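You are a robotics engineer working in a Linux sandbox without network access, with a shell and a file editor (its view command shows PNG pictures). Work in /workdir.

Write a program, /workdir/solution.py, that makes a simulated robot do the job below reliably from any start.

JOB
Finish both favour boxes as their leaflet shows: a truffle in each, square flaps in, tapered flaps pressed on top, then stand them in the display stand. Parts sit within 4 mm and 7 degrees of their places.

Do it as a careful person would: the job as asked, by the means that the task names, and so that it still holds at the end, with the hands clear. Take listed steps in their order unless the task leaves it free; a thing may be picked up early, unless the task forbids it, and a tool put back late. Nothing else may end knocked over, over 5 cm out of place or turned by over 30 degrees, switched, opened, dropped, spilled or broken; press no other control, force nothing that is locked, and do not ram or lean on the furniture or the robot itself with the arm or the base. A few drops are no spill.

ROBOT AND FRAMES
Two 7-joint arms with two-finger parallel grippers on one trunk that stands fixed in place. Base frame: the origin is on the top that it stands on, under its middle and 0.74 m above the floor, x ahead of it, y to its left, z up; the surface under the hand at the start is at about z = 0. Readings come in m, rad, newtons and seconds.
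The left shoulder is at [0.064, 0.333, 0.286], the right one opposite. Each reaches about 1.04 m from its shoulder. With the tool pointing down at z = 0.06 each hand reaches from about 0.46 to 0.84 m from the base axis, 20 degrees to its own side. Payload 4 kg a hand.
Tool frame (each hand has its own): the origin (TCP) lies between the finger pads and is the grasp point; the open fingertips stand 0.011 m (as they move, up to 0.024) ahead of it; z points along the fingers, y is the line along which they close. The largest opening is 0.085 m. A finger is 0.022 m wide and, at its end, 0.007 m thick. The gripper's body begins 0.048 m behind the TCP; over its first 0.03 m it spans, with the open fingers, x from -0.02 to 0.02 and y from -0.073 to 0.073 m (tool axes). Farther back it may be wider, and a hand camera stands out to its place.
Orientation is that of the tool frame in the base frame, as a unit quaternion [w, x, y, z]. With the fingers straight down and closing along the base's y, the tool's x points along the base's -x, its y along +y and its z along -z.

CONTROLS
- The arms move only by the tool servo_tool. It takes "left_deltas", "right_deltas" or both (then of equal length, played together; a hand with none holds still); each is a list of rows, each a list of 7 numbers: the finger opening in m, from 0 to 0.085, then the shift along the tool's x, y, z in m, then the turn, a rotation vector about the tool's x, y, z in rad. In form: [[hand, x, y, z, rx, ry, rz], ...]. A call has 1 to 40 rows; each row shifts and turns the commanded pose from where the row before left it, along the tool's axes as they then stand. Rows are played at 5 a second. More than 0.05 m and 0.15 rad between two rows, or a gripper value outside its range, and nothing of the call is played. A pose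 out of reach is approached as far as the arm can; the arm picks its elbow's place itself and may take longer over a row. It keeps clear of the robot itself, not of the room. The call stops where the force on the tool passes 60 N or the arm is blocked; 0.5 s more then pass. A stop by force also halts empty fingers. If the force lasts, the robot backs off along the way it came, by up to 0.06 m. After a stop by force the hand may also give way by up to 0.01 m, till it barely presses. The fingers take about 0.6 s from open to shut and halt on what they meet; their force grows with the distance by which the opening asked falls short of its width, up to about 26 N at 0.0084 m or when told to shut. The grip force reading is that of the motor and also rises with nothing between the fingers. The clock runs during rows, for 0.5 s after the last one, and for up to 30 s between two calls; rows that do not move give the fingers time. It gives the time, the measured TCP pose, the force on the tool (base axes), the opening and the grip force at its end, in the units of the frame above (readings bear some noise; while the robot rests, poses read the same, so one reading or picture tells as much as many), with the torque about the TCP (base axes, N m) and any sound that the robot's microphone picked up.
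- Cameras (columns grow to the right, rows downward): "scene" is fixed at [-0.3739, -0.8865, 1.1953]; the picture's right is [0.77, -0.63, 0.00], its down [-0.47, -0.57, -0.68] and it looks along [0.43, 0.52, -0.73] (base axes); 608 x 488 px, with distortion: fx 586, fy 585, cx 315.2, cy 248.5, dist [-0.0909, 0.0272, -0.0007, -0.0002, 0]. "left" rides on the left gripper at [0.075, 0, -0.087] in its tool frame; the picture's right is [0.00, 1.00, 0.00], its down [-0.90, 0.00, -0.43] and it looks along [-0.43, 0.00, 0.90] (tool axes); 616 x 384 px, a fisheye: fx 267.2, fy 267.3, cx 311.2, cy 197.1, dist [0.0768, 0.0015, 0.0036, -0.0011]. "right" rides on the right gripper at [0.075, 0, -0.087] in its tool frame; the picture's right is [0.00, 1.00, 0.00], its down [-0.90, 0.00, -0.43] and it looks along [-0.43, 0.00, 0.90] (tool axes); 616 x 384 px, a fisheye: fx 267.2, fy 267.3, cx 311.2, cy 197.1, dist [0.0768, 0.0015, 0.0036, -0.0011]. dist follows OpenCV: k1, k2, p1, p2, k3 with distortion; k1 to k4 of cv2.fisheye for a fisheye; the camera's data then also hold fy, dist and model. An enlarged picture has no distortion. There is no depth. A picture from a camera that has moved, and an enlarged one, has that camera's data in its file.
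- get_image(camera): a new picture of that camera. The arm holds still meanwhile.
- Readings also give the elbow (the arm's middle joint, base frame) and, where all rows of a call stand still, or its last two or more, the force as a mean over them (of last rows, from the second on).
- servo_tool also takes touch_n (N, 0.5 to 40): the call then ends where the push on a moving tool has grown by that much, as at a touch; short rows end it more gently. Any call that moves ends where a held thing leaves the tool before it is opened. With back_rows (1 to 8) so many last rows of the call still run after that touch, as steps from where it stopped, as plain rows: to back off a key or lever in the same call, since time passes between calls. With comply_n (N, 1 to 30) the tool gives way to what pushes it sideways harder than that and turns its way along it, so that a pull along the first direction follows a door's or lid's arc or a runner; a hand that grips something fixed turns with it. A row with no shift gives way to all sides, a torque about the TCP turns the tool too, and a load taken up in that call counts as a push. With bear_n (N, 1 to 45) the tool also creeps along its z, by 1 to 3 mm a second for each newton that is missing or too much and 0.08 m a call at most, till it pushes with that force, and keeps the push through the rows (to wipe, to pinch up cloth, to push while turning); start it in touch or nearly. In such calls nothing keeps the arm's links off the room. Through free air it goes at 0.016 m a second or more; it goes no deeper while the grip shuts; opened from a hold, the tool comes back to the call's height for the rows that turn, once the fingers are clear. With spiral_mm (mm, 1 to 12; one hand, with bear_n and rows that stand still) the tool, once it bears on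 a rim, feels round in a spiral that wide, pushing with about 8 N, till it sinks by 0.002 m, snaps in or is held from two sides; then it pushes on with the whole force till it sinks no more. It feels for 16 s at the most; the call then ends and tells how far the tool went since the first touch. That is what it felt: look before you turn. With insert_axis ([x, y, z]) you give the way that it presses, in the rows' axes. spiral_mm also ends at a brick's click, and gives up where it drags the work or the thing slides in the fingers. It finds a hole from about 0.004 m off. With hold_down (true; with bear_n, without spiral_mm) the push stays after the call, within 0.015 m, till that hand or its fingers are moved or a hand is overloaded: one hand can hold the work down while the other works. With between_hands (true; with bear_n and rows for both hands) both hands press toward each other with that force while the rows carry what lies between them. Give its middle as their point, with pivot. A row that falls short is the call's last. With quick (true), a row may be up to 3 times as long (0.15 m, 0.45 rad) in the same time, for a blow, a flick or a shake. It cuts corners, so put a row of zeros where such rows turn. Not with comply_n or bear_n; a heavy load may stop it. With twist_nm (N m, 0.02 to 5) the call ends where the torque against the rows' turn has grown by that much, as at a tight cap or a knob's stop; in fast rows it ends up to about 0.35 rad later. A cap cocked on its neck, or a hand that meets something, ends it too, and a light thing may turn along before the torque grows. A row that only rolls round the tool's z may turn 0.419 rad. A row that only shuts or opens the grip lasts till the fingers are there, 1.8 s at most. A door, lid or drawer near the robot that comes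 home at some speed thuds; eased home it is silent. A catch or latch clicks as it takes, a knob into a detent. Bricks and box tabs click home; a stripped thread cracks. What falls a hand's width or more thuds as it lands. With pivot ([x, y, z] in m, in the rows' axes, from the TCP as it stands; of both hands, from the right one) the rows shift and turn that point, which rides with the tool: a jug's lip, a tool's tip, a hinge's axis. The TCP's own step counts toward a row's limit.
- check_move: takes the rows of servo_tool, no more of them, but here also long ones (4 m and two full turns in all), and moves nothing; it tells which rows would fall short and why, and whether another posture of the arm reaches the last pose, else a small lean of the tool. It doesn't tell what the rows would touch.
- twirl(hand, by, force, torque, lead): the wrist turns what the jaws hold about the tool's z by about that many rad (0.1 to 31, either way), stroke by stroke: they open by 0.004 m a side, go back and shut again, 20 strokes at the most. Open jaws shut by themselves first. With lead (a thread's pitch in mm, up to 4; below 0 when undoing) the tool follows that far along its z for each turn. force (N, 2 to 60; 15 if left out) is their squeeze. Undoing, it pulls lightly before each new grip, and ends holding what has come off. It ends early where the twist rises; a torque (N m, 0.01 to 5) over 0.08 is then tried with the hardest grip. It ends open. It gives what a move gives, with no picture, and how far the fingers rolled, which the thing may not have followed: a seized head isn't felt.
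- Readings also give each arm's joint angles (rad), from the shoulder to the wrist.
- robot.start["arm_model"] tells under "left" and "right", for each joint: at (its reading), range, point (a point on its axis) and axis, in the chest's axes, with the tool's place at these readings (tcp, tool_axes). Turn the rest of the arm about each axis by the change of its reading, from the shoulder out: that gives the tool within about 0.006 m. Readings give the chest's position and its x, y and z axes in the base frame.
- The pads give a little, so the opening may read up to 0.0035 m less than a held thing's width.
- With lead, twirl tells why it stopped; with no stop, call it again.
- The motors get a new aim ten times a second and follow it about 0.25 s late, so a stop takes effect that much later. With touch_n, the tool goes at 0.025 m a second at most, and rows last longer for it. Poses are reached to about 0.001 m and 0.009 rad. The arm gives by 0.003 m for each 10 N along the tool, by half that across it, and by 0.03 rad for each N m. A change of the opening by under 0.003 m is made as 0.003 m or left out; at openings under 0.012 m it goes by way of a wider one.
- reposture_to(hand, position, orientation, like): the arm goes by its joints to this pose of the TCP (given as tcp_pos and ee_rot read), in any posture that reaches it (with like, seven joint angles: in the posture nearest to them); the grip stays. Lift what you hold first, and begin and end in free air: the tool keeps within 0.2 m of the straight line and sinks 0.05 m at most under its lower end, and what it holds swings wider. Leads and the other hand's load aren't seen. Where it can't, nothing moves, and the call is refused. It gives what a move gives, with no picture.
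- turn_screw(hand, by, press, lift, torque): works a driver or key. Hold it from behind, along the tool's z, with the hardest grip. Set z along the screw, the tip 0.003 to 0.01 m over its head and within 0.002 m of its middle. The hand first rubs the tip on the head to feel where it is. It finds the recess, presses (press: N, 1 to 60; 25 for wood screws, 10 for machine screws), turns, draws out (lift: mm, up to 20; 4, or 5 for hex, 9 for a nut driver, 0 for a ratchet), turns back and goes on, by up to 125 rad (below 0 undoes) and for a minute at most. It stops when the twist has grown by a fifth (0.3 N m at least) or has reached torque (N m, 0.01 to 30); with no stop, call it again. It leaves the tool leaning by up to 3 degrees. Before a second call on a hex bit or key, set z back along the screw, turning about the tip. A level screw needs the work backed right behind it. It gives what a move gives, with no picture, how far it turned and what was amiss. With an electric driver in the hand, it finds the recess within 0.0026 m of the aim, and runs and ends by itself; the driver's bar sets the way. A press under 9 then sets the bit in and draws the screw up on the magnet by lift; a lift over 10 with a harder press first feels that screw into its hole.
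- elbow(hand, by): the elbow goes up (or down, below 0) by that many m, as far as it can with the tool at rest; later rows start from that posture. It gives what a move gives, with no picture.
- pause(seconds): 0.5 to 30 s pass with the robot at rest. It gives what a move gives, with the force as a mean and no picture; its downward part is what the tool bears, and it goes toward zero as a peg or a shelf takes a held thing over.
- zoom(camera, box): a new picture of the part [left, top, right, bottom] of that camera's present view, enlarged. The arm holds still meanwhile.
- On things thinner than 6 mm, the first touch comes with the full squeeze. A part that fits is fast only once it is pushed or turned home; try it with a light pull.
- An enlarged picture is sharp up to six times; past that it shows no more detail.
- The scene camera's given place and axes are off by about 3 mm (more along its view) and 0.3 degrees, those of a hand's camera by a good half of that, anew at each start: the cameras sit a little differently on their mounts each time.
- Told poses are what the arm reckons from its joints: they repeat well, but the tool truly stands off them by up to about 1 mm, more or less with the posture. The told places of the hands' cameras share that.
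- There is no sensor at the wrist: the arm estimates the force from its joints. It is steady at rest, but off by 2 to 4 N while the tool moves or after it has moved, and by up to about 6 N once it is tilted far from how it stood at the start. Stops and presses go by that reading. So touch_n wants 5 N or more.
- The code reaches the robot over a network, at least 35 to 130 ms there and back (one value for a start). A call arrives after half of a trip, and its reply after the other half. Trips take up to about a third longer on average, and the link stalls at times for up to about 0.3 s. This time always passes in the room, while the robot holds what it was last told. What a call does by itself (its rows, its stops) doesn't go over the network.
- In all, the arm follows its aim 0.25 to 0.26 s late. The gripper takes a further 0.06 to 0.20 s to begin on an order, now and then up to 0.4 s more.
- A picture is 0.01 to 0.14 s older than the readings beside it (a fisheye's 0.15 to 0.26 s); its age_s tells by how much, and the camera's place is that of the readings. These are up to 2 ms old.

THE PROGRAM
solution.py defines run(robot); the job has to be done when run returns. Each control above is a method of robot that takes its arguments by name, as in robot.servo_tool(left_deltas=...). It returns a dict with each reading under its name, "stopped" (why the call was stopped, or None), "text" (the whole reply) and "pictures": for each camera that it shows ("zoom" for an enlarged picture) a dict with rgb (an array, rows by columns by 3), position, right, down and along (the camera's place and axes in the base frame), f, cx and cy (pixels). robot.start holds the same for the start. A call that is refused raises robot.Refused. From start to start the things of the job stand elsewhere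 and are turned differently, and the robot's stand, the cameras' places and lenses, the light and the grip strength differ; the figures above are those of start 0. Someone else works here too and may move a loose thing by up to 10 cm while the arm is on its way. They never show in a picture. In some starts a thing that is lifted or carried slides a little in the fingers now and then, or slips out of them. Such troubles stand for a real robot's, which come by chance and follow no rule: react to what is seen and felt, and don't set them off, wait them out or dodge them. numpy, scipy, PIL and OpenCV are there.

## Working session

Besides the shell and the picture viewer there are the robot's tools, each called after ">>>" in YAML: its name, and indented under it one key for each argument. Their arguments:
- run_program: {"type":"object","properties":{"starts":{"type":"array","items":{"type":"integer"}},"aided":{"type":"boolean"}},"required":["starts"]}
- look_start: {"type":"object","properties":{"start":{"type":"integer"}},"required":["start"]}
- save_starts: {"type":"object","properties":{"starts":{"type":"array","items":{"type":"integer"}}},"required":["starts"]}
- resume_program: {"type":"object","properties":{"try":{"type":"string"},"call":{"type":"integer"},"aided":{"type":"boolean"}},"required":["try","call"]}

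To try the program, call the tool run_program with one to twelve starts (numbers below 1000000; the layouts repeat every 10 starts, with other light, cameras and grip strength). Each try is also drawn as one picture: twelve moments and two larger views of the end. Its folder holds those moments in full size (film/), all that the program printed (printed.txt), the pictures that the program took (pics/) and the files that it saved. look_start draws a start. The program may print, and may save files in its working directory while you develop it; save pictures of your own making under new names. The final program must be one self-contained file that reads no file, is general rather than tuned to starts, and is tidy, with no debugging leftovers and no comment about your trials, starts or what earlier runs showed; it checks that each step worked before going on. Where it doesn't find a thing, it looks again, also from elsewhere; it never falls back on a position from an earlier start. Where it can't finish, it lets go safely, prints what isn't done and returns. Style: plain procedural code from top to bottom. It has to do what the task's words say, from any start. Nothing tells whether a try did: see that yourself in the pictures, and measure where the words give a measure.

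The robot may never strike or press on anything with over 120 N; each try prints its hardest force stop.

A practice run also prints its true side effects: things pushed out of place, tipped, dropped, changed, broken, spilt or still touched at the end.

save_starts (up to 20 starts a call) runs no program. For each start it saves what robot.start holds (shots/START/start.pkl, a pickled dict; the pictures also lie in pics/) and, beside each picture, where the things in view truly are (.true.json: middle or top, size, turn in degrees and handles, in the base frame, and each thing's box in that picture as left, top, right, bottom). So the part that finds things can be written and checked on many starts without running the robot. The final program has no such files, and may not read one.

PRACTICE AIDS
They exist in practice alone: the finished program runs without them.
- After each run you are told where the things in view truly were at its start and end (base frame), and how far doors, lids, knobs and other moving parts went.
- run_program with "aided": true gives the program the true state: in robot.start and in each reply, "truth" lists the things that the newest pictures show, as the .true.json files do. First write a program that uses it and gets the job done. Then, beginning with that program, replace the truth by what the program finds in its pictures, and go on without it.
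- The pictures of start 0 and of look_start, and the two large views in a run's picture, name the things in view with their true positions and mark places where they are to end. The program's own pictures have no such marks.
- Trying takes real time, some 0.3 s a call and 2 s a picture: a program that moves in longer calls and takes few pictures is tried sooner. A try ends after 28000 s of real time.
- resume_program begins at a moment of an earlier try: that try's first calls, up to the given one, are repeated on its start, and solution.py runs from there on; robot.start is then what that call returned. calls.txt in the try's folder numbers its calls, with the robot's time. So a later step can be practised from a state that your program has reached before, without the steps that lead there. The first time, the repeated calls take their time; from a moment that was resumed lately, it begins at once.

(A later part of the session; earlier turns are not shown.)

```bash
cd /workdir && sed -n 360,700p p2.py
```

```text
        end = start[0] + place - truffle, start[1]
        in_tray = beyond(truffle, scene.tray, TRAY_HALF) < -TRUFFLE_RISE
        height = start[0][2] + (0.002 if in_tray else 0.03)
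        if room_for_hand(bot, scene, end) > 0.003 and np.linalg.norm(place - truffle) < 0.2:
            move(bot, "left", raised(start, height), raised(end, height), end, step=0.008)
            release(bot, "left")
            move(bot, "left", advanced(end, -0.1), step=0.02)
            pinch_truffle(bot, scene)


def carry_truffle(bot, scene, box):
    """Bring the truffle beside a box, low and clear of the cradle: one that falls from high up rolls away."""
    start, axes = raised(bot.aim["left"], LOW), down(mouth_heading(box) + ACROSS_TAPERS)
    x = max(other.pose[0][0] for other in scene.boxes) + 0.115
    corner = np.array([x, max(start[0][1], start[0][1] / 2 - 0.04), LOW]), axes
    for short in (0, 0.06, 0.12):
        route = [start, corner, (np.array([x, box.pose[0][1] - short, LOW]), axes)]
        if way_is_free(bot, scene, route) and in_reach(bot, "left", *route, raised(route[-1], CLEAR)):
            break
    else:
        route = [advanced(bot.aim["left"], -0.1)]
    move(bot, "left", *route, step=0.016)


def fill(bot, scene, index):
    if "left" not in bot.load:
        box = inspect(bot, scene, "left", index, camera_over, TRUFFLE_OPEN)
        if truffle_inside(box.picture, box.pose):
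            return
        pick_truffle(bot, scene)
        carry_truffle(bot, scene, box)
    box = inspect(bot, scene, "left", index, fingers_over)
    if width(bot, "left") < TRUFFLE_SHUT + 0.0015:
        release(bot, "left")
        raise Trouble("the truffle slipped from the fingers")
    position, axes = fingers_over(bot, box)
    move(bot, "left", (position, axes))
    move(bot, "left", (position - 0.04 * UP, axes), step=0.01)
    release(bot, "left")
    move(bot, "left", (position, axes), step=0.02)
    box = inspect(bot, scene, "left", index, camera_over, TRUFFLE_OPEN)
    if not truffle_inside(box.picture, box.pose):
        raise Trouble("the truffle is not in the box")


# ---------------------------------------------------------------- flaps

def fingertips_at(box, turn, opening, height):
    """The right hand's pose with its fingertips at this height over a box's base."""
    position = at_height(box.pose[0], BASE_IN_CRADLE + height + tip_length(opening))
    return position, down(mouth_heading(box) + turn)


def across_squares(_, box):
    return fingertips_at(box, ACROSS_SQUARES, WIDE_OPEN, 0.06)


def across_tapers(_, box):
    return fingertips_at(box, ACROSS_TAPERS, WIDE_OPEN, 0.06)


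def fold(bot, box, turn, openings, height, press):
    """Straddle two flaps, fold them in by closing the fingers just over the base, and press them down."""
    move(bot, "right", fingertips_at(box, turn, openings[0], 0.04), opening=openings[0])
    if move(bot, "right", fingertips_at(box, turn, openings[0], height), step=0.005, touch=8):
        move(bot, "right", fingertips_at(box, turn, openings[0], 0.04))
        raise Trouble("the fingers met a flap on their way down")
    for opening in openings[1:]:
        move(bot, "right", fingertips_at(box, turn, opening, height), opening=opening)
    move(bot, "right", fingertips_at(box, turn, openings[-1], -press), step=0.002)
    move(bot, "right", fingertips_at(box, turn, openings[-1], 0.04), step=0.01)


def fold_squares(bot, scene, index):
    """Each flap clicks as it catches; the pair is pressed again if it isn't both heard and seen to be in."""
    clicks = bot.clicks
    for press in (0.0015, 0.0025):
        box = inspect(bot, scene, "right", index, across_squares, WIDE_OPEN)
        fold(bot, box, ACROSS_SQUARES, (0.064, 0.055, 0.045, 0.036), 0.005, press)
        box = inspect(bot, scene, "right", index, across_tapers, WIDE_OPEN)
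        flat = box.stage == "squares in" and np.degrees(box.flaps[:2]).min() > 80
        if flat and bot.clicks - clicks >= 2:
            return
    if not flat and bot.clicks - clicks < 2:
        raise Trouble("the square flaps do not stay in")


def fold_tapers(bot, scene, index):
    clicks = bot.clicks
    for press in (0.0015, 0.0025):
        box = inspect(bot, scene, "right", index, across_tapers, WIDE_OPEN)
        fold(bot, box, ACROSS_TAPERS, (WIDE_OPEN, 0.078, 0.067, 0.053, 0.04, 0.016), 0.0065, press)
        box = inspect(bot, scene, "right", index, across_tapers, WIDE_OPEN)
        if box.stage == "closed" and bot.clicks - clicks >= 2:
            return
    if box.stage != "closed" and bot.clicks - clicks < 2:
        raise Trouble("the tapered flaps do not stay down")


# ---------------------------------------------------------------- from the cradle to the stand

def held_box(bot, hand):
    """Fit the box in a hand anew, since it may have slid; gives its pose in the base frame."""
    tool, load = measured(bot, hand), bot.load[hand]
    guess = ridden(tool, load.pose)
    along, radius = (0.02, 0.05) if load.pose[1][2, 2] > 0.9 else (0.04, 0.07)
    picture = look(bot, hand, advanced(guess, along)[0], radius)
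    fits = [fit([picture], "red", box_shape, (guess[0] + tool[1] @ [x, 0, z], guess[1]), JAW_PLAY, basis=tool[1])
            for x, z in ((0, 0), (0, 0.006), (0, 0.012), (0.006, 0), (-0.006, 0))]
    best = max(fits, key=lambda box: box.support)
    if best.match < 0.5:
        raise Trouble(f"the box is not in the {hand} hand as it should be")
    load.pose = ridden(inverse(tool), best.pose)
    return best.pose


def take_base(bot, pose, span, hold, offer):
    """Close the right fingers across a base that is this wide, and lift; `offer` is the way to the other hand."""
    if move(bot, "right", pose, opening=min(span + 0.02, WIDE_OPEN), step=0.015, touch=8):
        move(bot, "right", advanced(pose, -0.06))
        raise Trouble("the fingers met something on their way down")
    if not span - 0.002 < grip(bot, "right", span - 0.0025) < span + 0.009:
        grip(bot, "right", WIDE_OPEN)
        raise Trouble("the fingers missed the box")
    bot.load["right"] = SimpleNamespace(pose=hold, offer=offer, safe_place=pose, opening=WIDE_OPEN)
    move(bot, "right", (pose[0] + 0.033 * UP, pose[1]), step=0.01)


def lift_box(bot, scene):
    """Take the nearest box out of the cradle by the sides of its base."""
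    box = inspect(bot, scene, "right", -1, across_tapers, WIDE_OPEN)
    pose = at_height(box.pose[0], BASE_IN_CRADLE - 0.003), across_tapers(bot, box)[1]
    offer = [pointing_down(0.27, -0.05, HIGH, -45), ridden(OFFERED, inverse(BASE_HOLD))]
    take_base(bot, pose, SIDE, BASE_HOLD, offer)
    scene.boxes.pop()


def take_band(bot, scene, box):
    """Close the left fingers on the band at the mouth of the box that has this pose."""
    pose = ridden(box, inverse(BAND_HOLD))
    move(bot, "left", advanced(pose, -0.035), opening=0.03)
    move(bot, "left", pose, step=0.015)
    if not 0.0006 < grip(bot, "left", 0.0) < 0.006:
        grip(bot, "left", 0.03)
        move(bot, "left", advanced(pose, -0.06))
        raise Trouble("the left fingers missed the box's band")
    bot.load["left"] = SimpleNamespace(pose=BAND_HOLD, opening=0.03,
                                       safe_place=ridden(scene.wells[-1], inverse(BAND_HOLD)))


def search_fallen(bot, scene):
    """A picture of the box that has left the hands, and its pose; None if it is back in the cradle."""
    for viewpoint in FALL_VIEWS:
        go(bot, "right", viewpoint, WIDE_OPEN)
        for spot in red_spots(look(bot, "right"), 0.03)[:4]:
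            picture = look(bot, "right", spot, 0.11)
            box = loose_box_in(picture, scene, spot)
            if box.match > 0.5 and all(np.linalg.norm(box.pose[0] - middle) > SIDE for middle in scene.displayed):
                return picture, box.pose
    search_cradle(bot, scene, "right", len(scene.wells))
    return None


def lying_grasp(bot, scene, box):
    """A pose that straddles a lying box's base, across the corners or sides that lie level, and their span."""
    position, axes = box
    angle = min((0, 45, 135), key=lambda angle: abs(axes[2] @ level(angle)))
    across, span = axes @ level(angle), SIDE if angle else SIDE * np.sqrt(2)
    for lean in (0, 15, -15, 30, -30):
        tool = frame(across * across[2] - UP, axes[:, 2]) @ rotation([0, np.radians(lean), 0])
        pose = advanced((position + 0.009 * axes[:, 2], tool), 0.01 - tip_length(span))
        room = min(room_for_hand(bot, scene, advanced(pose, -back)) for back in (0, 0.06, 0.12))
        if room > 0.003 and in_reach(bot, "right", MID_TURN, raised(advanced(pose, -0.12), CLEAR), pose):
            return pose, span
    raise Trouble("the fallen box is out of reach")


def pick_up_box(bot, scene, picture, box):
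    """Take up a box that has fallen: by its band if it stands upright, else by its base."""
    if box[1][2, 2] > 0.9:
        rest(bot, "right")
        box = turned_toward(box, level(-90))
        go(bot, "left", advanced(ridden(box, inverse(BAND_HOLD)), -0.06), 0.03)
        take_band(bot, scene, box)
        move(bot, "left", raised(bot.aim["left"], 0.22), step=0.015)
        return
    above = advanced(lying_grasp(bot, scene, box)[0], -0.12)
    move(bot, "right", MID_TURN, raised(above, CLEAR), above)
    seen = fit([picture, look(bot, "right", advanced(box, 0.05)[0], 0.08)], "red", box_shape, box, LOOSE_PLAY)
    if seen.match < 0.4:
        raise Trouble("the fallen box is not where it was seen")
    pose, span = lying_grasp(bot, scene, seen.pose)
    hold = ridden(inverse(pose), seen.pose)
    axes = frame(OFFERED[1][:, 2], -UP) @ frame(hold[1][:, 2], UP).T
    move(bot, "right", advanced(pose, -0.06))
    take_base(bot, pose, span, hold, [MID_TURN, (OFFERED[0] - axes @ hold[0], axes)])


def pass_box(bot, scene):
    """Hold the box out with the right hand, and take it into the left one."""
    load = bot.load["right"]
    move(bot, "right", raised(bot.aim["right"], 0.28))
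    move(bot, "right", *load.offer)
    del load.offer[:-1]
    box = turned_toward(held_box(bot, "right"), [0.9, 0, 0.4])
    route = WAY_IN["left"][:1] if at_rest(bot, "left") else []
    move(bot, "left", *route, advanced(ridden(box, inverse(BAND_HOLD)), -0.065), opening=0.04)
    box = turned_toward(held_box(bot, "right"), box[1][:, 0])
    seen = fit([look(bot, "left", advanced(box, 0.08)[0], 0.08)], "red", box_shape, box,
               [0.002, 0.003, 0.001, 0.02, 0.01, 0.02])
    take_band(bot, scene, seen.pose if seen.match > 0.5 else box)
    release(bot, "right")
    move(bot, "right", advanced(bot.aim["right"], -0.06))
    move(bot, "right", WAY_IN["right"][0])


def well_in(picture, well):
    shift, _ = best_shift(picture, "green", well_shape(), well, grid(0.02, 0.002))
    return fit([picture], "green", well_shape, (well[0] + shift, well[1]), [0.005, 0.005, 0, 0, 0, 0.1])


def seat_box(bot, scene):
    """Lower the held box into the farthest of the empty wells, and let it go there."""
    load = bot.load["left"]
    move(bot, "left", STAND_VIEWS[0])
    for back, height in ((0.04, 0.06), (0.025, 0.025)):
        middle, axes = well = scene.wells[-1]
        move(bot, "left", ridden((middle + axes @ [-back, 0, height], axes), inverse(load.pose)))
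        held_box(bot, "left")
        seen = well_in(look(bot, "left", middle, 0.06), well)
        if seen.match < 0.3:
            search_stand(bot, scene, len(scene.wells))
            raise Trouble("the well is no longer in its place")
        scene.wells[-1] = seen.pose
    position, axes = ridden(scene.wells[-1], inverse(load.pose))
    move(bot, "left", (position + 0.02 * UP, axes), step=0.015)
    move(bot, "left", (position - 0.012 * UP, axes), step=0.002, touch=5)
    if bot.aim["left"][0][2] > position[2] + 0.009:
        move(bot, "left", raised(bot.aim["left"], 0.22), step=0.015)
        raise Trouble("the box did not sink into the well")
    release(bot, "left")
    move(bot, "left", raised(bot.aim["left"], 0.2), step=0.015)


def check_seated(bot, scene):
    """See that the box stands true in its well; one that doesn't is lifted again."""
    middle, axes = scene.wells[-1]
    position, tool_axes = bot.aim["left"]
    for shift in ([0, 0, 0], [-0.04, 0, 0.02], [0, 0.04, 0.02]):
        move(bot, "left", (position + axes @ shift, tool_axes))
        seen = fit([look(bot, "left", middle + 0.04 * UP, 0.07)], "red", box_shape, (middle, axes),
                   [0.004, 0.004, 0.002, 0.05, 0.05, 0.1])
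        if seen.match > 0.5:
            break
    else:
        raise Trouble("the box is not to be seen in its well")
    offset, turn = seen.pose[0] - middle, turn_between(axes, seen.pose[1])
    if np.linalg.norm(offset[:2]) > 0.005 or offset[2] > 0.008 or np.linalg.norm(turn) > np.radians(5):
        take_band(bot, scene, seen.pose)
        move(bot, "left", raised(bot.aim["left"], 0.22), step=0.015)
        raise Trouble("the box does not stand true in its well")


def display(bot, scene):
    """Take the next box from wherever it has got to into the next well."""
    if not bot.load:
        rest(bot, "left")
        fallen = len(scene.boxes) < len(scene.wells) and search_fallen(bot, scene)
        if fallen:
            pick_up_box(bot, scene, *fallen)
        else:
            lift_box(bot, scene)
    if "left" not in bot.load:
        pass_box(bot, scene)
    rest(bot, "right")
    seat_box(bot, scene)
    check_seated(bot, scene)
    scene.displayed.append(scene.wells.pop()[0])


# ---------------------------------------------------------------- the job

def run(robot):
    bot = connect(robot)
    scene = SimpleNamespace(cradle=None, stand=None, tray=None, boxes=[], stages=["open"], wells=[], displayed=[],
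                            failed_pinches=[])
    undone = ["filling the boxes", "folding the square flaps", "folding the tapered flaps", "standing the boxes"]
    try:
        rest(bot, "right")
        rest(bot, "left")
        with_retries(search_stand, bot, scene, 2)
        with_retries(search_cradle, bot, scene, "left", 2)
        with_retries(calibrate, bot, scene, "left", (fingers_over, camera_over))
        for index in (0, 1):
            with_retries(fill, bot, scene, index, tries=8)
        undone.pop(0)

        rest(bot, "left")
        with_retries(calibrate, bot, scene, "right", (across_tapers, across_squares))
        scene.stages = ["open", "squares in"]
        for index in (1, 0):
            with_retries(fold_squares, bot, scene, index)
        undone.pop(0)

        scene.stages = ["squares in", "closed"]
        for index in (0, 1):
            with_retries(fold_tapers, bot, scene, index)
        undone.pop(0)

        scene.stages = ["closed"]
        while scene.wells:
            with_retries(display, bot, scene, tries=6)
        print("Both boxes are filled, closed and standing in the stand.")
    except (Trouble, robot.Refused) as trouble:
        print(f"Stopping: {trouble}. Not done: {', '.join(undone)}.")

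    for hand in sorted(bot.aim, key=lambda hand: hand in bot.load):
        try:
            let_go(bot, hand)
        except (Trouble, robot.Refused) as trouble:
            print(f"The {hand} hand stays where it is: {trouble}.")
```

```bash
cd /workdir && cat dev.py; echo ------; cat dev_drop.py; echo ------; cat dev_boxdrop.py; echo -----; cat sm.sh bd.sh dr.sh lg.sh; cat chk.py; cat dv.py
```

```text
# ---- dev hooks
import builtins, pickle, traceback
np.set_printoptions(precision=1, suppress=True, linewidth=250)
DATA=[]; K={}; LOG=open('log.txt','a')
def log(*a): builtins.print(*a,file=LOG,flush=True)
def print(*a): builtins.print(*a); log('PRINT',*a)
def upd(r):
    groups={}
    for x in r.get('truth') or []: groups.setdefault(x['name'],[]).append(x)
    for n,g in groups.items():
        if 'shirt' in n: continue
        old=K.setdefault(n,[]); want=2 if n in('favour box','wrapped truffle') else 1; used=set()
        for x in sorted(g,key=lambda x:min([np.linalg.norm(np.subtract(x['centre'],o['centre'])) for o in old] or [0])):
            d=[np.linalg.norm(np.subtract(x['centre'],o['centre'])) if i not in used else 9 for i,o in enumerate(old)]
            if len(old)<want and (not d or min(d)>0.02): old.append(x); used.add(len(old)-1); continue
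            i=int(np.argmin(d)); used.add(i)
            if d[i]>0.006 and 'flap' not in n and x['centre'][2]<(0.02 if 'truffle' in n else 0.09): log('   MOVED',n,old[i]['centre'],old[i]['yaw'],'->',x['centre'],x['yaw'],x['tilt'])
            old[i]=x
def truebox(near):
    out=[]
    for which in('first','second'):
        try:
            g=lambda n:np.array(K[f'{which} favour box {n} flap'][0]['pivot']); ax=lambda n:np.array(K[f'{which} favour box {n} flap'][0]['axis'])
            c=(g('front square')+g('back square')+g('front tapered')+g('back tapered'))/4
            z=unit(np.cross(ax('front square')-ax('back square'),ax('front tapered')-ax('back tapered'))); ce=min([np.array(x['centre']) for x in K['favour box']],key=lambda p:np.linalg.norm(p-c))
            if z@(ce-c)<0: z=-z
            out.append((c,frame(z,rotation(z*np.pi/4)@unit(g('front square')-g('back square'))),[K[f'{which} favour box {a} {b} flap'][0]['now'] for b in('square','tapered') for a in('front','back')]))
        except KeyError: pass
    return min(out,key=lambda o:np.linalg.norm(o[0]-near)) if out else None
def boxerr(pose):
    tr=truebox(pose[0])
    if tr is None: return ''
    return f"err base {(pose[0]-tr[0])*1000} mouth {(pose[0]+pose[1][:,2]*HEIGHT-tr[0]-tr[1][:,2]*HEIGHT)*1000} roll {np.degrees(pose[1][:,0]@tr[1][:,1]):.1f} {tr[2]}"
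class Spy:
    def __init__(s,robot): s.r=robot; s.start=robot.start; s.Refused=robot.Refused; s.n=0; upd(robot.start)
    def __getattr__(s,name):
        def f(**k):
            s.n+=1
            try: r=getattr(s.r,name)(**k)
            except s.Refused as e: log(s.n,name,'REFUSED',e); raise
            upd(r)
            if name in('servo_tool','reposture_to'):
                h=k.get('hand') or ('left' if 'left_deltas' in k else 'right')
                ex=[l for l in r['text'].split('\n') if not l.startswith(('t:','left_','right_','chest','right joints','left joints'))]
                log(f"{s.n} t{r['t']:.0f} {h[0]}",np.array(r[h+'_tcp_pos'])*1000,'F',np.array(r[h+'_ft_force']),f"w{r[h+'_gripper_width']*1000:.1f} g{r[h+'_grasp_force']:.0f}",np.array(r[h+'_joint angles']),*ex,*(['STOP',r['stopped']] if r['stopped'] else []))
            if name=='check_move' and 'every row is in reach' not in r['text']: log(s.n,'check',r['text'][:90].replace('\n',' '))
            return r
        return f
def wrap(name,after):
    f=globals()[name]
    def g(*a,**k):
        r=f(*a,**k)
        try: after(r,*a,**k)
        except Exception: log(traceback.format_exc())
        return r
    globals()[name]=g
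def rec(r,bot,hand,*a):
    import inspect as I
    DATA.append(dict(tag=I.stack()[2].function,n=bot.robot.n,hand=hand,pic={k:(cv2.imencode('.png',v)[1] if k=='rgb' else v) for k,v in r.items()},K={k:list(v) for k,v in K.items()}))
wrap('look',rec)
wrap('cradled_box_in',lambda r,*a:log('   box',len(DATA)-1,r.stage,f'{r.match:.2f}',r.support,r.pose[0]*1000,np.degrees(r.flaps),boxerr(r.pose)))
wrap('loose_box_in',lambda r,*a:log('   loose',len(DATA)-1,a[2]*1000,f'{r.match:.2f}',r.support,r.pose[0]*1000,f'tilt {np.degrees(np.arccos(r.pose[1][2,2])):.0f} h {heading(r.pose[1][:,2]):.0f}',boxerr(r.pose)[:70],[(x['centre'],x['tilt']) for x in K['favour box']]))
wrap('calibrate',lambda r,bot,scene,hand,*a:log('   calib',hand,bot.camera_offset[hand]*1000))
wrap('truffles_in',lambda r,*a:log('   truffles',len(DATA)-1,[(t*1000).round().tolist() for t in r],'true',[x['centre'] for x in K.get('wrapped truffle',[])]))
wrap('pinch_truffle',lambda r,*a:log('   pinch depth',round(r[0]*1000,1)))
def heldlog(r,bot,hand):
    h=bot.load[hand].pose; N=bot.load[hand].__dict__.setdefault('first',HOLD0[0] if hand=='right' else BAND_HOLD)
    log('   held'+(' SLID' if np.linalg.norm(h[0]-N[0])>0.005 else ''),len(DATA)-1,hand,(h[0]-N[0])*1000,np.degrees(turn_between(N[1],h[1])),'match',f'{max(FITS[-5:],key=lambda b:b.support).match:.2f}',boxerr(r))
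wrap('held_box',heldlog)
HOLD0=[None]
wrap('take_base',lambda r,bot,pose,span,hold,offer:HOLD0.__setitem__(0,hold))
FITS=[]
def fitlog(r,*a,**k):
    import inspect as I
    FITS.append(r); c=I.stack()[2].function
    if c in('pick_up_box','pass_box','check_seated','calibrate','well_in'): log('   fit',len(DATA)-1,c,f'{r.match:.2f}',r.pose[0]*1000,f'{heading(r.pose[1][:,0]):.1f}',boxerr(r.pose) if c!='well_in' else [(x['centre'],x['yaw']) for x in K.get('display stand',[])])
wrap('fit',fitlog)
_run=run
def run(robot):
    try: _run(Spy(robot))
    except Exception: log(traceback.format_exc()); builtins.print(traceback.format_exc()[-300:])
    finally: pickle.dump(DATA,open('data.pkl','wb'))
------

# ---- practice: open the fingers somewhere on the truffle's way
import random
DROPS={'n':0}
_get=Spy.__getattr__
def getattr2(s,name):
    f=_get(s,name)
    if name!='servo_tool': return f
    def g(**k):
        rows=k.get('left_deltas')
        if rows and rows[0][0]==TRUFFLE_SHUT and DROPS['n']<2 and np.linalg.norm(np.array(rows)[:,1:4],axis=1).sum()>0.03:
            if DROPS.get('at') is None: DROPS['at']=RNG.randrange(46)
            i=DROPS['at']; DROPS['at']-=len(rows)
            if i<len(rows):
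                DROPS['n']+=1; DROPS['at']=None
                log('PRINT   DROP',i,'of',len(rows))
                r=dict(f(**{**k,'left_deltas':rows[:i]+[[0.04]+x[1:] for x in (rows+[rows[-1]]*4)[i:i+4]][:40-i]}))
                r['stopped']='the held thing left the tool'
                return r
        return f(**k)
    return g
Spy.__getattr__=getattr2
wrap('fill',lambda *a:DROPS.update(n=0,at=None))
_cal=calibrate
def calibrate(bot,scene,hand,views):
    global RNG
    RNG=random.Random(int(bot.robot.start['pictures']['scene']['rgb'].sum()))
    if hand=='right': raise bot.robot.Refused('end of the drop test')
    return _cal(bot,scene,hand,views)

def print(*a): log('PRINT',*a)
------

# ---- practice: open the fingers somewhere on a box's way
import random
DROPS={'n':0,'max':2,'at':None,'bot':None}
_get=Spy.__getattr__
def getattr2(s,name):
    f=_get(s,name)
    if name!='servo_tool': return f
    def g(**k):
        bot=DROPS['bot']; hand='left' if 'left_deltas' in k else 'right'; rows=k[hand+'_deltas']
        if bot and list(bot.load)==[hand] and DROPS['n']<DROPS['max'] and 'touch_n' not in k and np.linalg.norm(np.array(rows)[:,1:4],axis=1).sum()>0.02:
            if DROPS.get('at') is None: DROPS['at']=RNG.randrange(2,72)
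            i=DROPS['at']; DROPS['at']-=len(rows)
            if i<len(rows):
                DROPS['n']+=1; DROPS['at']=None
                r=dict(f(**{**k,hand+'_deltas':rows[:i]+[[0.012 if hand=='left' else 0.085]+x[1:] for x in (rows+[rows[-1]]*4)[i:i+4]][:40-i]}))
                log('PRINT   DROP',hand,i,'of',len(rows),np.array(r[hand+'_tcp_pos'])*1000)
                r['stopped']='the held thing left the tool'
                return r
        return f(**k)
    return g
Spy.__getattr__=getattr2
def print(*a): log('PRINT',*a)
_connect=connect
def connect(robot):
    global RNG
    RNG=random.Random(int(robot.start['pictures']['scene']['rgb'].sum()))
    return _connect(robot)
_display=display
def display(bot,scene):
    DROPS['bot']=bot
    _display(bot,scene)
    DROPS.update(n=0,at=None)
-----
#!/bin/bash
# short summary of runs: ./sm.sh 013
for d in runs/$1_*; do echo "== $d $(grep -E '^[0-9]+ t[0-9]+' $d/log.txt | tail -1 | cut -d' ' -f1-2)"; grep -E "PRINT|STOP|REFUSED|Error|Trouble|thud|MOVED.*(stand|cradle|tray)|SLID|check " $d/log.txt | grep -v "as much as was asked" | grep -v "Both boxes are" | sed 's/  */ /g; s/head pan, tilt: \[[^]]*\]//' | cut -c1-${2:-170}; done
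#!/bin/bash
for d in runs/$1_*; do echo "== $d $(grep -E '^[0-9]+ t[0-9]+' $d/log.txt | tail -1 | cut -d' ' -f1-2)"; grep -E "PRINT|STOP|REFUSED|Error|MOVED.*(stand|cradle|tray|leaflet)|SLID|loose|pick_up" $d/log.txt | grep -v "as much as was asked\|held thing slipped out" | sed 's/  */ /g; s/head pan, tilt: \[[^]]*\]//; s/\[89.*//; s/\[90\..*//' | cut -c1-${2:-170}; done
#!/bin/bash
# summary of a drop test
for d in runs/$1_*; do echo "== $d"; awk '/DROP/{d=2;print;next} d>0&&/ t[0-9]+ l/{print "     at",$4,$5,$6,$7;d=0} /MOVED wrapped/{sub(/.*->/,"     ->");print} /PRINT/&&!/held thing slipped/{print} /pinch depth/{print}' $d/log.txt | sed 's/  */ /g; s/PRINT//' | uniq -c | sed 's/^ *1 //; s/  */ /g' | tr '\n' '|' | sed 's/| DROP/\n DROP/g' | cut -c1-330; echo; done
#!/bin/bash
sed 's/  */ /g; s/head pan, tilt: \[[^]]*\]//' runs/$1*/log.txt | cut -c1-${2:-200}
import sys,glob,json,cv2,numpy as np
# for each try: last left-camera view over each open box (after filling), and the last scene moment
rows=[]
for d in sorted(glob.glob(f'runs/{sys.argv[1]}_*')):
    views={}
    for j in sorted(glob.glob(d+'/pics/*_zoom.json')):
        c=json.load(open(j)); p=c['position']; 
        if abs(p[2]-0.292)<0.006 and -0.02<p[1]<0.25 and p[0]<0.2 and c['right'][1]>0.95:
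            views[p[1]>0.115]=j[:-4]+'png'
    ims=[cv2.resize(cv2.imread(views[k]),(150,150)) for k in (True,False)]
    e=cv2.imread(sorted(glob.glob(d+'/film/*'))[-1]); h,w=e.shape[:2]
    ims.append(cv2.resize(e[int(h*.3):int(h*.75),int(w*.35):int(w*.75)],(150,150)))
    r=np.hstack(ims); cv2.putText(r,d.split('start')[1],(2,14),0,0.5,(255,255,255),1); rows.append(r)
while len(rows)%3: rows.append(rows[0]*0)
cv2.imwrite('v.png',np.vstack([np.hstack(rows[i:i+3]) for i in range(0,len(rows),3)]))
import pickle, cv2, numpy as np, sys
def load(run):
    D=pickle.load(open(f'runs/{run}/data.pkl','rb'))
    for d in D:
        p=d['pic']; p['rgb']=cv2.imdecode(p['rgb'],1)
        for k in('red','green','gold','blue'): p.pop(k,None)
    return D
def sheet(pics,out,cols=4,w=400):
    ims=[cv2.resize(p[:,:,::-1],(w,int(w*p.shape[0]/p.shape[1]))) for p in pics]
    h=max(i.shape[0] for i in ims); ims=[np.pad(i,((0,h-i.shape[0]),(0,0),(0,0))) for i in ims]
    while len(ims)%cols: ims.append(ims[0]*0)
    cv2.imwrite(out,np.vstack([np.hstack(ims[i:i+cols]) for i in range(0,len(ims),cols)]))
```

```bash
cd /workdir && ls runs | tail -8; ./bd.sh 029 200 | cut -c1-200 | head -90
```

```text
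027_start73
027_start75
027_start77
028_start0
029_start72
029_start73
029_start75
029_start77
== runs/029_start72 260 t487
PRINT DROP left 3 of 8 [ 250.1 -195.4 199. ]
 loose 33 [ 56. 266. 30.] 0.35 -224 [-15. 221.3 16. ] tilt 98 h 42 err base [-132. 30.8 -115. ] mouth [-44.7 111.6 -9.3] roll 40.7 [9 [([0.119, 0.19, 0.07], 178), ([0.283, -0.083, 0.057], 68)]
 loose 34 [340. -82. 30.] 0.79 562 [ 234.3 -120. 26.5] tilt 73 h 35 err base [-3.7 -2.2 -7.7] mouth [ 0.6 -2.7 -16.8] roll 0.9 
 fit 35 pick_up_box 0.83 [ 239.1 -118.3 36. ] -73.8 err base [ 1.1 -0.5 1.8] mouth [-0.3 1.1 2.1] roll -2.4 
PRINT Trying again: the right hand stopped short (out of reach).
PRINT Trying again: the box is not in the left hand as it should be.
PRINT DROP left 0 of 8 [236.9 -77.7 285.9]
 loose 41 [ 60. 266. 30.] 0.35 -232 [-12.2 216.1 19.8] tilt 98 h 42 err base [-129.2 25.6 -111.2] mouth [-42.1 106.6 -5.8] roll 40.9 [9 [([0.119, 0.19, 0.07], 178), ([0.251, -0.104, 0.081], 20)]
 loose 42 [ 248. -106. 30.] 0.35 -266 [ 250.6 -120.5 -7.7] tilt 3 h 117 err base [ 0.1 4.7 -31. ] mouth [ -3.6 -32.8 -23.6] roll 16.2 
 loose 44 [ 56. 338. 30.] 0.33 -455 [101.4 230.4 19.5] tilt 86 h 109 err base [ -15.6 39.9 -111.5] mouth [-58.5 155.7 20.4] roll 41.4 [9 [([0.119, 0.19, 0.07], 178), ([0.251, -0.104, 0.081], 20)]
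 loose 45 [ 248. -126. 30.] 0.41 -169 [241.4 -93. 18.1] tilt 3 h 16 err base [-9.1 32.2 -5.1] mouth [-4.6 -8.5 2.3] roll -4.1 
 loose 47 [ 64. 202. 30.] 0.18 -459 [ 75.3 192.3 -4.2] tilt 1 h 103 err base [ -41.7 1.8 -135.2] mouth [-45.8 4.8 109.8] roll -39.5 [ [([0.119, 0.19, 0.07], 178), ([0.251, -0.104, 0.081], 20)]
 loose 48 [ 248. -138. 30.] 0.23 -360 [ 220.4 -144.3 20.6] tilt 4 h -145 err base [-30.1 -19.1 -2.6] mouth [-38.3 -66.1 4.6] roll 38.5 
PRINT Trying again: the boxes are not to be seen in their cradle.
 loose 56 [ 60. 266. 30.] 0.28 -425 [ 19. 237.2 13.7] tilt 82 h 62 err base [ -98. 46.7 -117.3] mouth [-45.3 154.3 22.7] roll 37.4 [9 [([0.119, 0.19, 0.07], 178), ([0.251, -0.104, 0.081], 20)]
 loose 57 [ 248. -106. 30.] 0.35 -260 [ 250.8 -119.6 -4.3] tilt 2 h 117 err base [ 0.3 5.7 -27.6] mouth [ -3.1 -32.5 -20.1] roll -16.1 
 loose 59 [ 56. 334. 30.] 0.33 -454 [101.5 230.7 18. ] tilt 85 h 109 err base [ -15.5 40.2 -113. ] mouth [-58.4 155.9 20. ] roll 41.6 [9 [([0.119, 0.19, 0.07], 178), ([0.251, -0.104, 0.081], 20)]
 loose 60 [ 248. -126. 30.] 0.41 -167 [232.8 -47.9 30.2] tilt 82 h -78 err base [-17.7 77.4 7. ] mouth [ 6.6 -83.6 -91.6] roll -36.0 
 loose 62 [ 64. 202. 30.] 0.19 -431 [ 75.7 191.9 -3.8] tilt 2 h 98 err base [ -41.3 1.4 -134.8] mouth [-45.3 4.8 110.1] roll 39.4 [9 [([0.119, 0.19, 0.07], 178), ([0.251, -0.104, 0.081], 20)]
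 loose 63 [ 248. -138. 30.] 0.22 -366 [ 220.7 -143.6 19.4] tilt 5 h -137 err base [-29.8 -18.4 -3.8] mouth [-38.2 -67.3 3.3] roll -38.4 
PRINT Stopping: the boxes are not to be seen in their cradle. Not done: standing the boxes.
== runs/029_start73 394 t747
PRINT DROP right 2 of 23 [270.4 -49.6 380.1]
 loose 30 [ 56. 246. 30.] 0.55 19 [-23.7 178.1 15.2] tilt 76 h 57 err base [-137.2 4.1 -115.8] mouth [-68.8 103.5 36.6] roll 26.5 [9 [([0.112, 0.174, 0.07], 178), ([0.238, 0.058, 0.017], 106)]
 fit 31 pick_up_box 0.11 [-23.9 177.3 14.7] -47.1 err base [-137.4 3.3 -116.3] mouth [-69.6 103. 36.6] roll 26.5 
PRINT Trying again: the fallen box is not where it was seen.
 loose 33 [ 56. 246. 30.] 0.54 14 [-23.6 177.8 14.9] tilt 76 h 58 err base [-137.1 3.8 -116.1] mouth [-69.9 104.2 35.7] roll 27.0 [9 [([0.112, 0.174, 0.07], 178), ([0.238, 0.058, 0.017], 106)]
 fit 34 pick_up_box 0.12 [-23.4 177.6 14.7] -46.2 err base [-136.9 3.6 -116.3] mouth [-70. 104.1 35.8] roll 26.9 
PRINT Trying again: the fallen box is not where it was seen.
 loose 36 [ 56. 246. 30.] 0.40 -106 [ -7.6 192.7 26.5] tilt 100 h 46 err base [-121.1 18.7 -104.5] mouth [-33.5 104.9 -4. ] roll 40.3 [9 [([0.112, 0.174, 0.07], 178), ([0.238, 0.058, 0.017], 106)]
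 loose 37 [212. 26. 30.] 0.63 218 [296.4 75.9 30.6] tilt 105 h -162 err base [ 1.4 0.9 -3.2] mouth [ 1.2 -0.2 -1. ] roll 1.7 
 fit 38 pick_up_box 0.58 [296.4 75.3 32.4] 107.1 err base [ 1.4 0.3 -1.4] mouth [ 1.4 -0.5 -0.3] roll 1.6 
 held SLID 39 right [ 3.3 -0.7 -6. ] [-2.5 1.1 -1.1] match 0.57 err base [-0.4 -0.2 4.6] mouth [ 0.4 0.9 -2.6] roll 2.5 
 held SLID 40 right [ 1.7 -0.9 -5.4] [-4.3 1.9 -1.6] match 0.61 err base [-0.5 -1.4 3.2] mouth [ 1.1 -0. -6.6] roll 1.0 
PRINT DROP left 0 of 19 [298.3 67.5 448. ]
 loose 43 [ 56. 246. 30.] 0.38 -104 [ 81.3 125.4 34.2] tilt 104 h 109 err base [-32.2 -48.6 -96.8] mouth [-68.3 63.6 -3.7] roll 53.7 
 loose 44 [296. -58. 30.] 0.77 427 [284. 42.9 26.9] tilt 72 h -85 err base [ 2.5 -0.6 3.9] mouth [ 1.5 -1.5 1.8] roll -1.2 
 fit 45 pick_up_box 0.57 [283.5 43. 26.3] -157.2 err base [ 2. -0.5 3.3] mouth [ 1.6 -1.4 1. ] roll -0.9 
PRINT Trying again: the right hand stopped short (out of reach).
 held SLID 49 left [-11.7 0.5 -2.7] [0.1 5.4 0.4] match 0.96 err base [ 1.1 3.2 -3.1] mouth [ 0.8 2.1 -3.2] roll 0.5 
 held SLID 51 left [-12. 0.5 -2.8] [0.2 5.5 0.5] match 0.97 err base [ 1.1 3. -3.6] mouth [ 1. 1.5 -3.6] roll -0.3 
PRINT DROP right 3 of 5 [115.2 173. 279.8]
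 loose 56 [ 56. 254. 30.] 0.50 -5 [ 78.2 268.1 36.1] tilt 110 h -149 err base [-35.3 87.6 -94.9] mouth [-128.5 27.5 -13.7] roll -30.6 [ [([0.111, 0.18, 0.07], 178), ([0.208, -0.253, 0.073], 0)]
 loose 57 [ 208. -246. 30.] 0.60 165 [ 208.9 -252.9 12.8] tilt 1 h -99 err base [ 0.6 -0.1 1. ] mouth [-0.5 -1.7 1. ] roll 0.3 
 loose 59 [ 56. 314. 30.] 0.28 -351 [ 71.8 269.2 35. ] tilt 108 h 110 err base [-41.7 88.7 -96. ] mouth [-76.5 198.3 -10.8] roll 54.1 
 loose 60 [ 188. -286. 30.] 0.46 -78 [ 227.8 -234.9 37.9] tilt 80 h -136 err base [19.5 17.8 26.1] mouth [-67.5 -65.3 -74.3] roll 25.2 
 loose 61 [ 196. -234. 30.] 0.44 -125 [ 206.3 -255.2 27.1] tilt 0 h 38 err base [-1.9 -2.4 15.4] mouth [-2.2 -1.1 15.4] roll 0.4 
 loose 63 [ 60. 190. 30.] 0.14 -440 [ 58.7 198.9 -3.5] tilt 3 h 101 err base [ -54.8 18.4 -134.5] mouth [-50.6 23.7 110.3] roll -54.6 [ [([0.111, 0.18, 0.07], 178), ([0.208, -0.253, 0.073], 0)]
 loose 64 [ 208. -250. 30.] 0.68 196 [ 208.3 -257.2 8.2] tilt 2 h -95 err base [ 0. -4.4 -3.6] mouth [-1. -6.9 -3.6] roll -0.0 
PRINT DROP left 0 of 4 [ 231.2 -119.1 157.5]
 loose 76 [ 208. -246. 30.] 0.60 161 [ 208.9 -252.6 13.1] tilt 1 h -98 err base [0.6 0.1 1.4] mouth [-0.5 -1.6 1.4] roll 0.4 
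 loose 78 [ 188. -286. 30.] 0.48 -47 [ 227.8 -235.1 37.8] tilt 80 h -136 err base [19.5 17.7 26. ] mouth [-67.5 -65.4 -74.2] roll 25.2 
 loose 79 [ 196. -234. 30.] 0.44 -124 [ 206.5 -255. 28.7] tilt 1 h 52 err base [-1.8 -2.3 16.9] mouth [-1.5 -0.1 16.9] roll -0.3 
 loose 81 [ 208. -250. 30.] 0.68 209 [ 208.3 -257.1 7.4] tilt 2 h -99 err base [ 0.1 -4.4 -4.3] mouth [-1.3 -7.2 -4.4] roll -0.1 
PRINT Trying again: the boxes are not to be seen in their cradle.
 loose 87 [ 208. -246. 30.] 0.60 167 [ 209. -252.6 13.4] tilt 1 h -98 err base [0.8 0.1 1.6] mouth [-0.3 -1.5 1.6] roll 0.4 
 loose 89 [ 188. -286. 30.] 0.46 -85 [ 227.8 -234.8 38. ] tilt 80 h -136 err base [19.6 17.9 26.2] mouth [-67.2 -65.4 -74.2] roll 25.2 
 loose 90 [ 196. -234. 30.] 0.43 -149 [ 206.5 -255. 27.2] tilt 0 h -3 err base [-1.8 -2.2 15.5] mouth [-2.3 -1.2 15.5] roll -0.4 
 loose 92 [ 208. -250. 30.] 0.69 223 [ 208.3 -257.5 7.3] tilt 2 h -99 err base [ 0. -4.7 -4.5] mouth [-1.3 -7.7 -4.5] roll -0.2 
PRINT Trying again: the boxes are not to be seen in their cradle.
 loose 98 [ 208. -246. 30.] 0.40 -171 [ 210.3 -249.3 18.3] tilt 2 h -147 err base [2. 3.5 6.5] mouth [-3.2 1.6 6.4] roll -0.9 
 loose 100 [ 188. -286. 30.] 0.45 -97 [ 228.1 -234.7 38.4] tilt 80 h -136 err base [19.9 18. 26.7] mouth [-67.2 -65.1 -73.8] roll 25.1 
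 loose 101 [ 196. -234. 30.] 0.44 -120 [ 206.6 -255.2 29.3] tilt 1 h 51 err base [-1.7 -2.5 17.5] mouth [-1.1 0.1 17.5] roll -0.2 
 loose 103 [ 208. -250. 30.] 0.69 217 [ 208.5 -257.6 7.4] tilt 2 h -99 err base [ 0.2 -4.9 -4.4] mouth [-1.1 -7.7 -4.4] roll -0.1 
PRINT Trying again: the boxes are not to be seen in their cradle.
 loose 109 [ 208. -246. 30.] 0.61 177 [ 209. -252.5 13.2] tilt 1 h -99 err base [0.7 0.2 1.4] mouth [-0.4 -1.4 1.4] roll -0.3 
 loose 111 [ 188. -286. 30.] 0.45 -95 [ 228.1 -234.9 37.4] tilt 80 h -136 err base [19.8 17.8 25.7] mouth [-67.1 -65.3 -74.5] roll 25.2 
 loose 112 [ 196. -234. 30.] 0.44 -139 [ 206.7 -255.1 27. ] tilt 0 h 31 err base [-1.5 -2.4 15.3] mouth [-1.9 -1.2 15.3] roll -0.4 
 loose 114 [ 208. -250. 30.] 0.70 222 [ 208.2 -257.6 7.1] tilt 2 h -99 err base [-0. -4.9 -4.6] mouth [-1.4 -7.8 -4.7] roll 0.1 
PRINT Stopping: the boxes are not to be seen in their cradle. Not done: standing the boxes.
== runs/029_start75 278 t545
PRINT DROP right 4 of 25 [270.9 -49.8 379.3]
 loose 39 [120. 38. 30.] 0.23 -366 [156.3 -13.3 21.2] tilt 0 h -68 err base [ 15.8 -36.8 -74.8] mouth [-61.5 -37.5 142.5] roll 0.3 
 loose 40 [208. 18. 30.] 0.50 2 [139.5 9.1 20.2] tilt 73 h -3 err base [ -1. -14.4 -75.8] mouth [ 38.2 -20.5 55.8] roll 14.8 
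 fit 41 pick_up_box 0.31 [140.4 8.9 19.6] -113.4 err base [ -0.1 -14.6 -76.4] mouth [ 38.3 -20.4 57.5] roll 14.1 
PRINT Trying again: the fallen box is not where it was seen.
 loose 43 [120. 38. 30.] 0.29 -369 [214.9 6.6 46. ] tilt 103 h 161 err base [ 74.4 -16.9 -50. ] mouth [-115.9 21.6 16.4] roll 11.8 [8 [([0.179, 0.023, 0.048], 141), ([0.224, -0.239, 0.073], 0)]
 loose 44 [208. 18. 30.] 0.50 0 [139.5 9. 19.8] tilt 72 h -3 err base [ -1. -14.5 -76.2] mouth [ 38.1 -20.6 55.6] roll 14.7 
 loose 45 [ 212. -270. 30.] 0.41 -214 [ 226.9 -229.9 35.8] tilt 2 h 153 err base [ 2.9 9.6 24.1] mouth [-0.6 11.4 24. ] roll 2.5 
 loose 47 [116. 58. 30.] 0.20 -475 [164.7 65.7 33.2] tilt 5 h -18 err base [ 24.2 42.2 -62.8] mouth [-42.2 38.5 154. ] roll -3.8 
 loose 48 [208. 14. 30.] 0.45 -79 [116.5 44.8 35.9] tilt 83 h -24 err base [-24. 21.3 -60.1] mouth [ 9.8 -27.6 49.2] roll -35.7 
 loose 49 [ 212. -242. 30.] 0.57 139 [ 226.9 -238.1 44.1] tilt 1 h 140 err base [ 2.9 1.4 32.3] mouth [ 1.7 2.4 32.3] roll 0.2 
 loose 51 [124. 6. 30.] 0.35 -271 [172.9 33.2 22. ] tilt 1 h 154 err base [ 32.4 9.7 -74. ] mouth [-47.2 10.7 143.3] roll -41.5 
 loose 52 [208. 18. 30.] 0.38 -252 [195. 19.9 3.3] tilt 5 h 62 err base [ 54.5 -3.6 -92.7] mouth [-17.5 6.6 124. ] roll -27.5 
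 loose 53 [ 216. -262. 30.] 0.52 31 [ 225.7 -238.6 14.1] tilt 1 h -140 err base [1.7 0.9 2.3] mouth [0.7 0.1 2.3] roll -0.2 
PRINT Trying again: the boxes are not to be seen in their cradle.
 loose 63 [120. 38. 30.] 0.30 -371 [226. 21. 37.7] tilt 80 h -180 err base [ 85.5 -2.5 -58.3] mouth [-112.7 -2.8 58. ] roll -31.7 [ [([0.179, 0.023, 0.048], 141), ([0.224, -0.239, 0.073], 0)]
 loose 64 [208. 18. 30.] 0.50 -1 [139.6 8.9 19.4] tilt 72 h -3 err base [ -0.9 -14.6 -76.6] mouth [ 38. -20.7 55.7] roll 14.5 
 loose 65 [ 212. -270. 30.] 0.46 -77 [ 222.2 -242.1 24.5] tilt 1 h -116 err base [-1.8 -2.6 12.8] mouth [-2.8 -4.7 12.8] roll -0.3 
```

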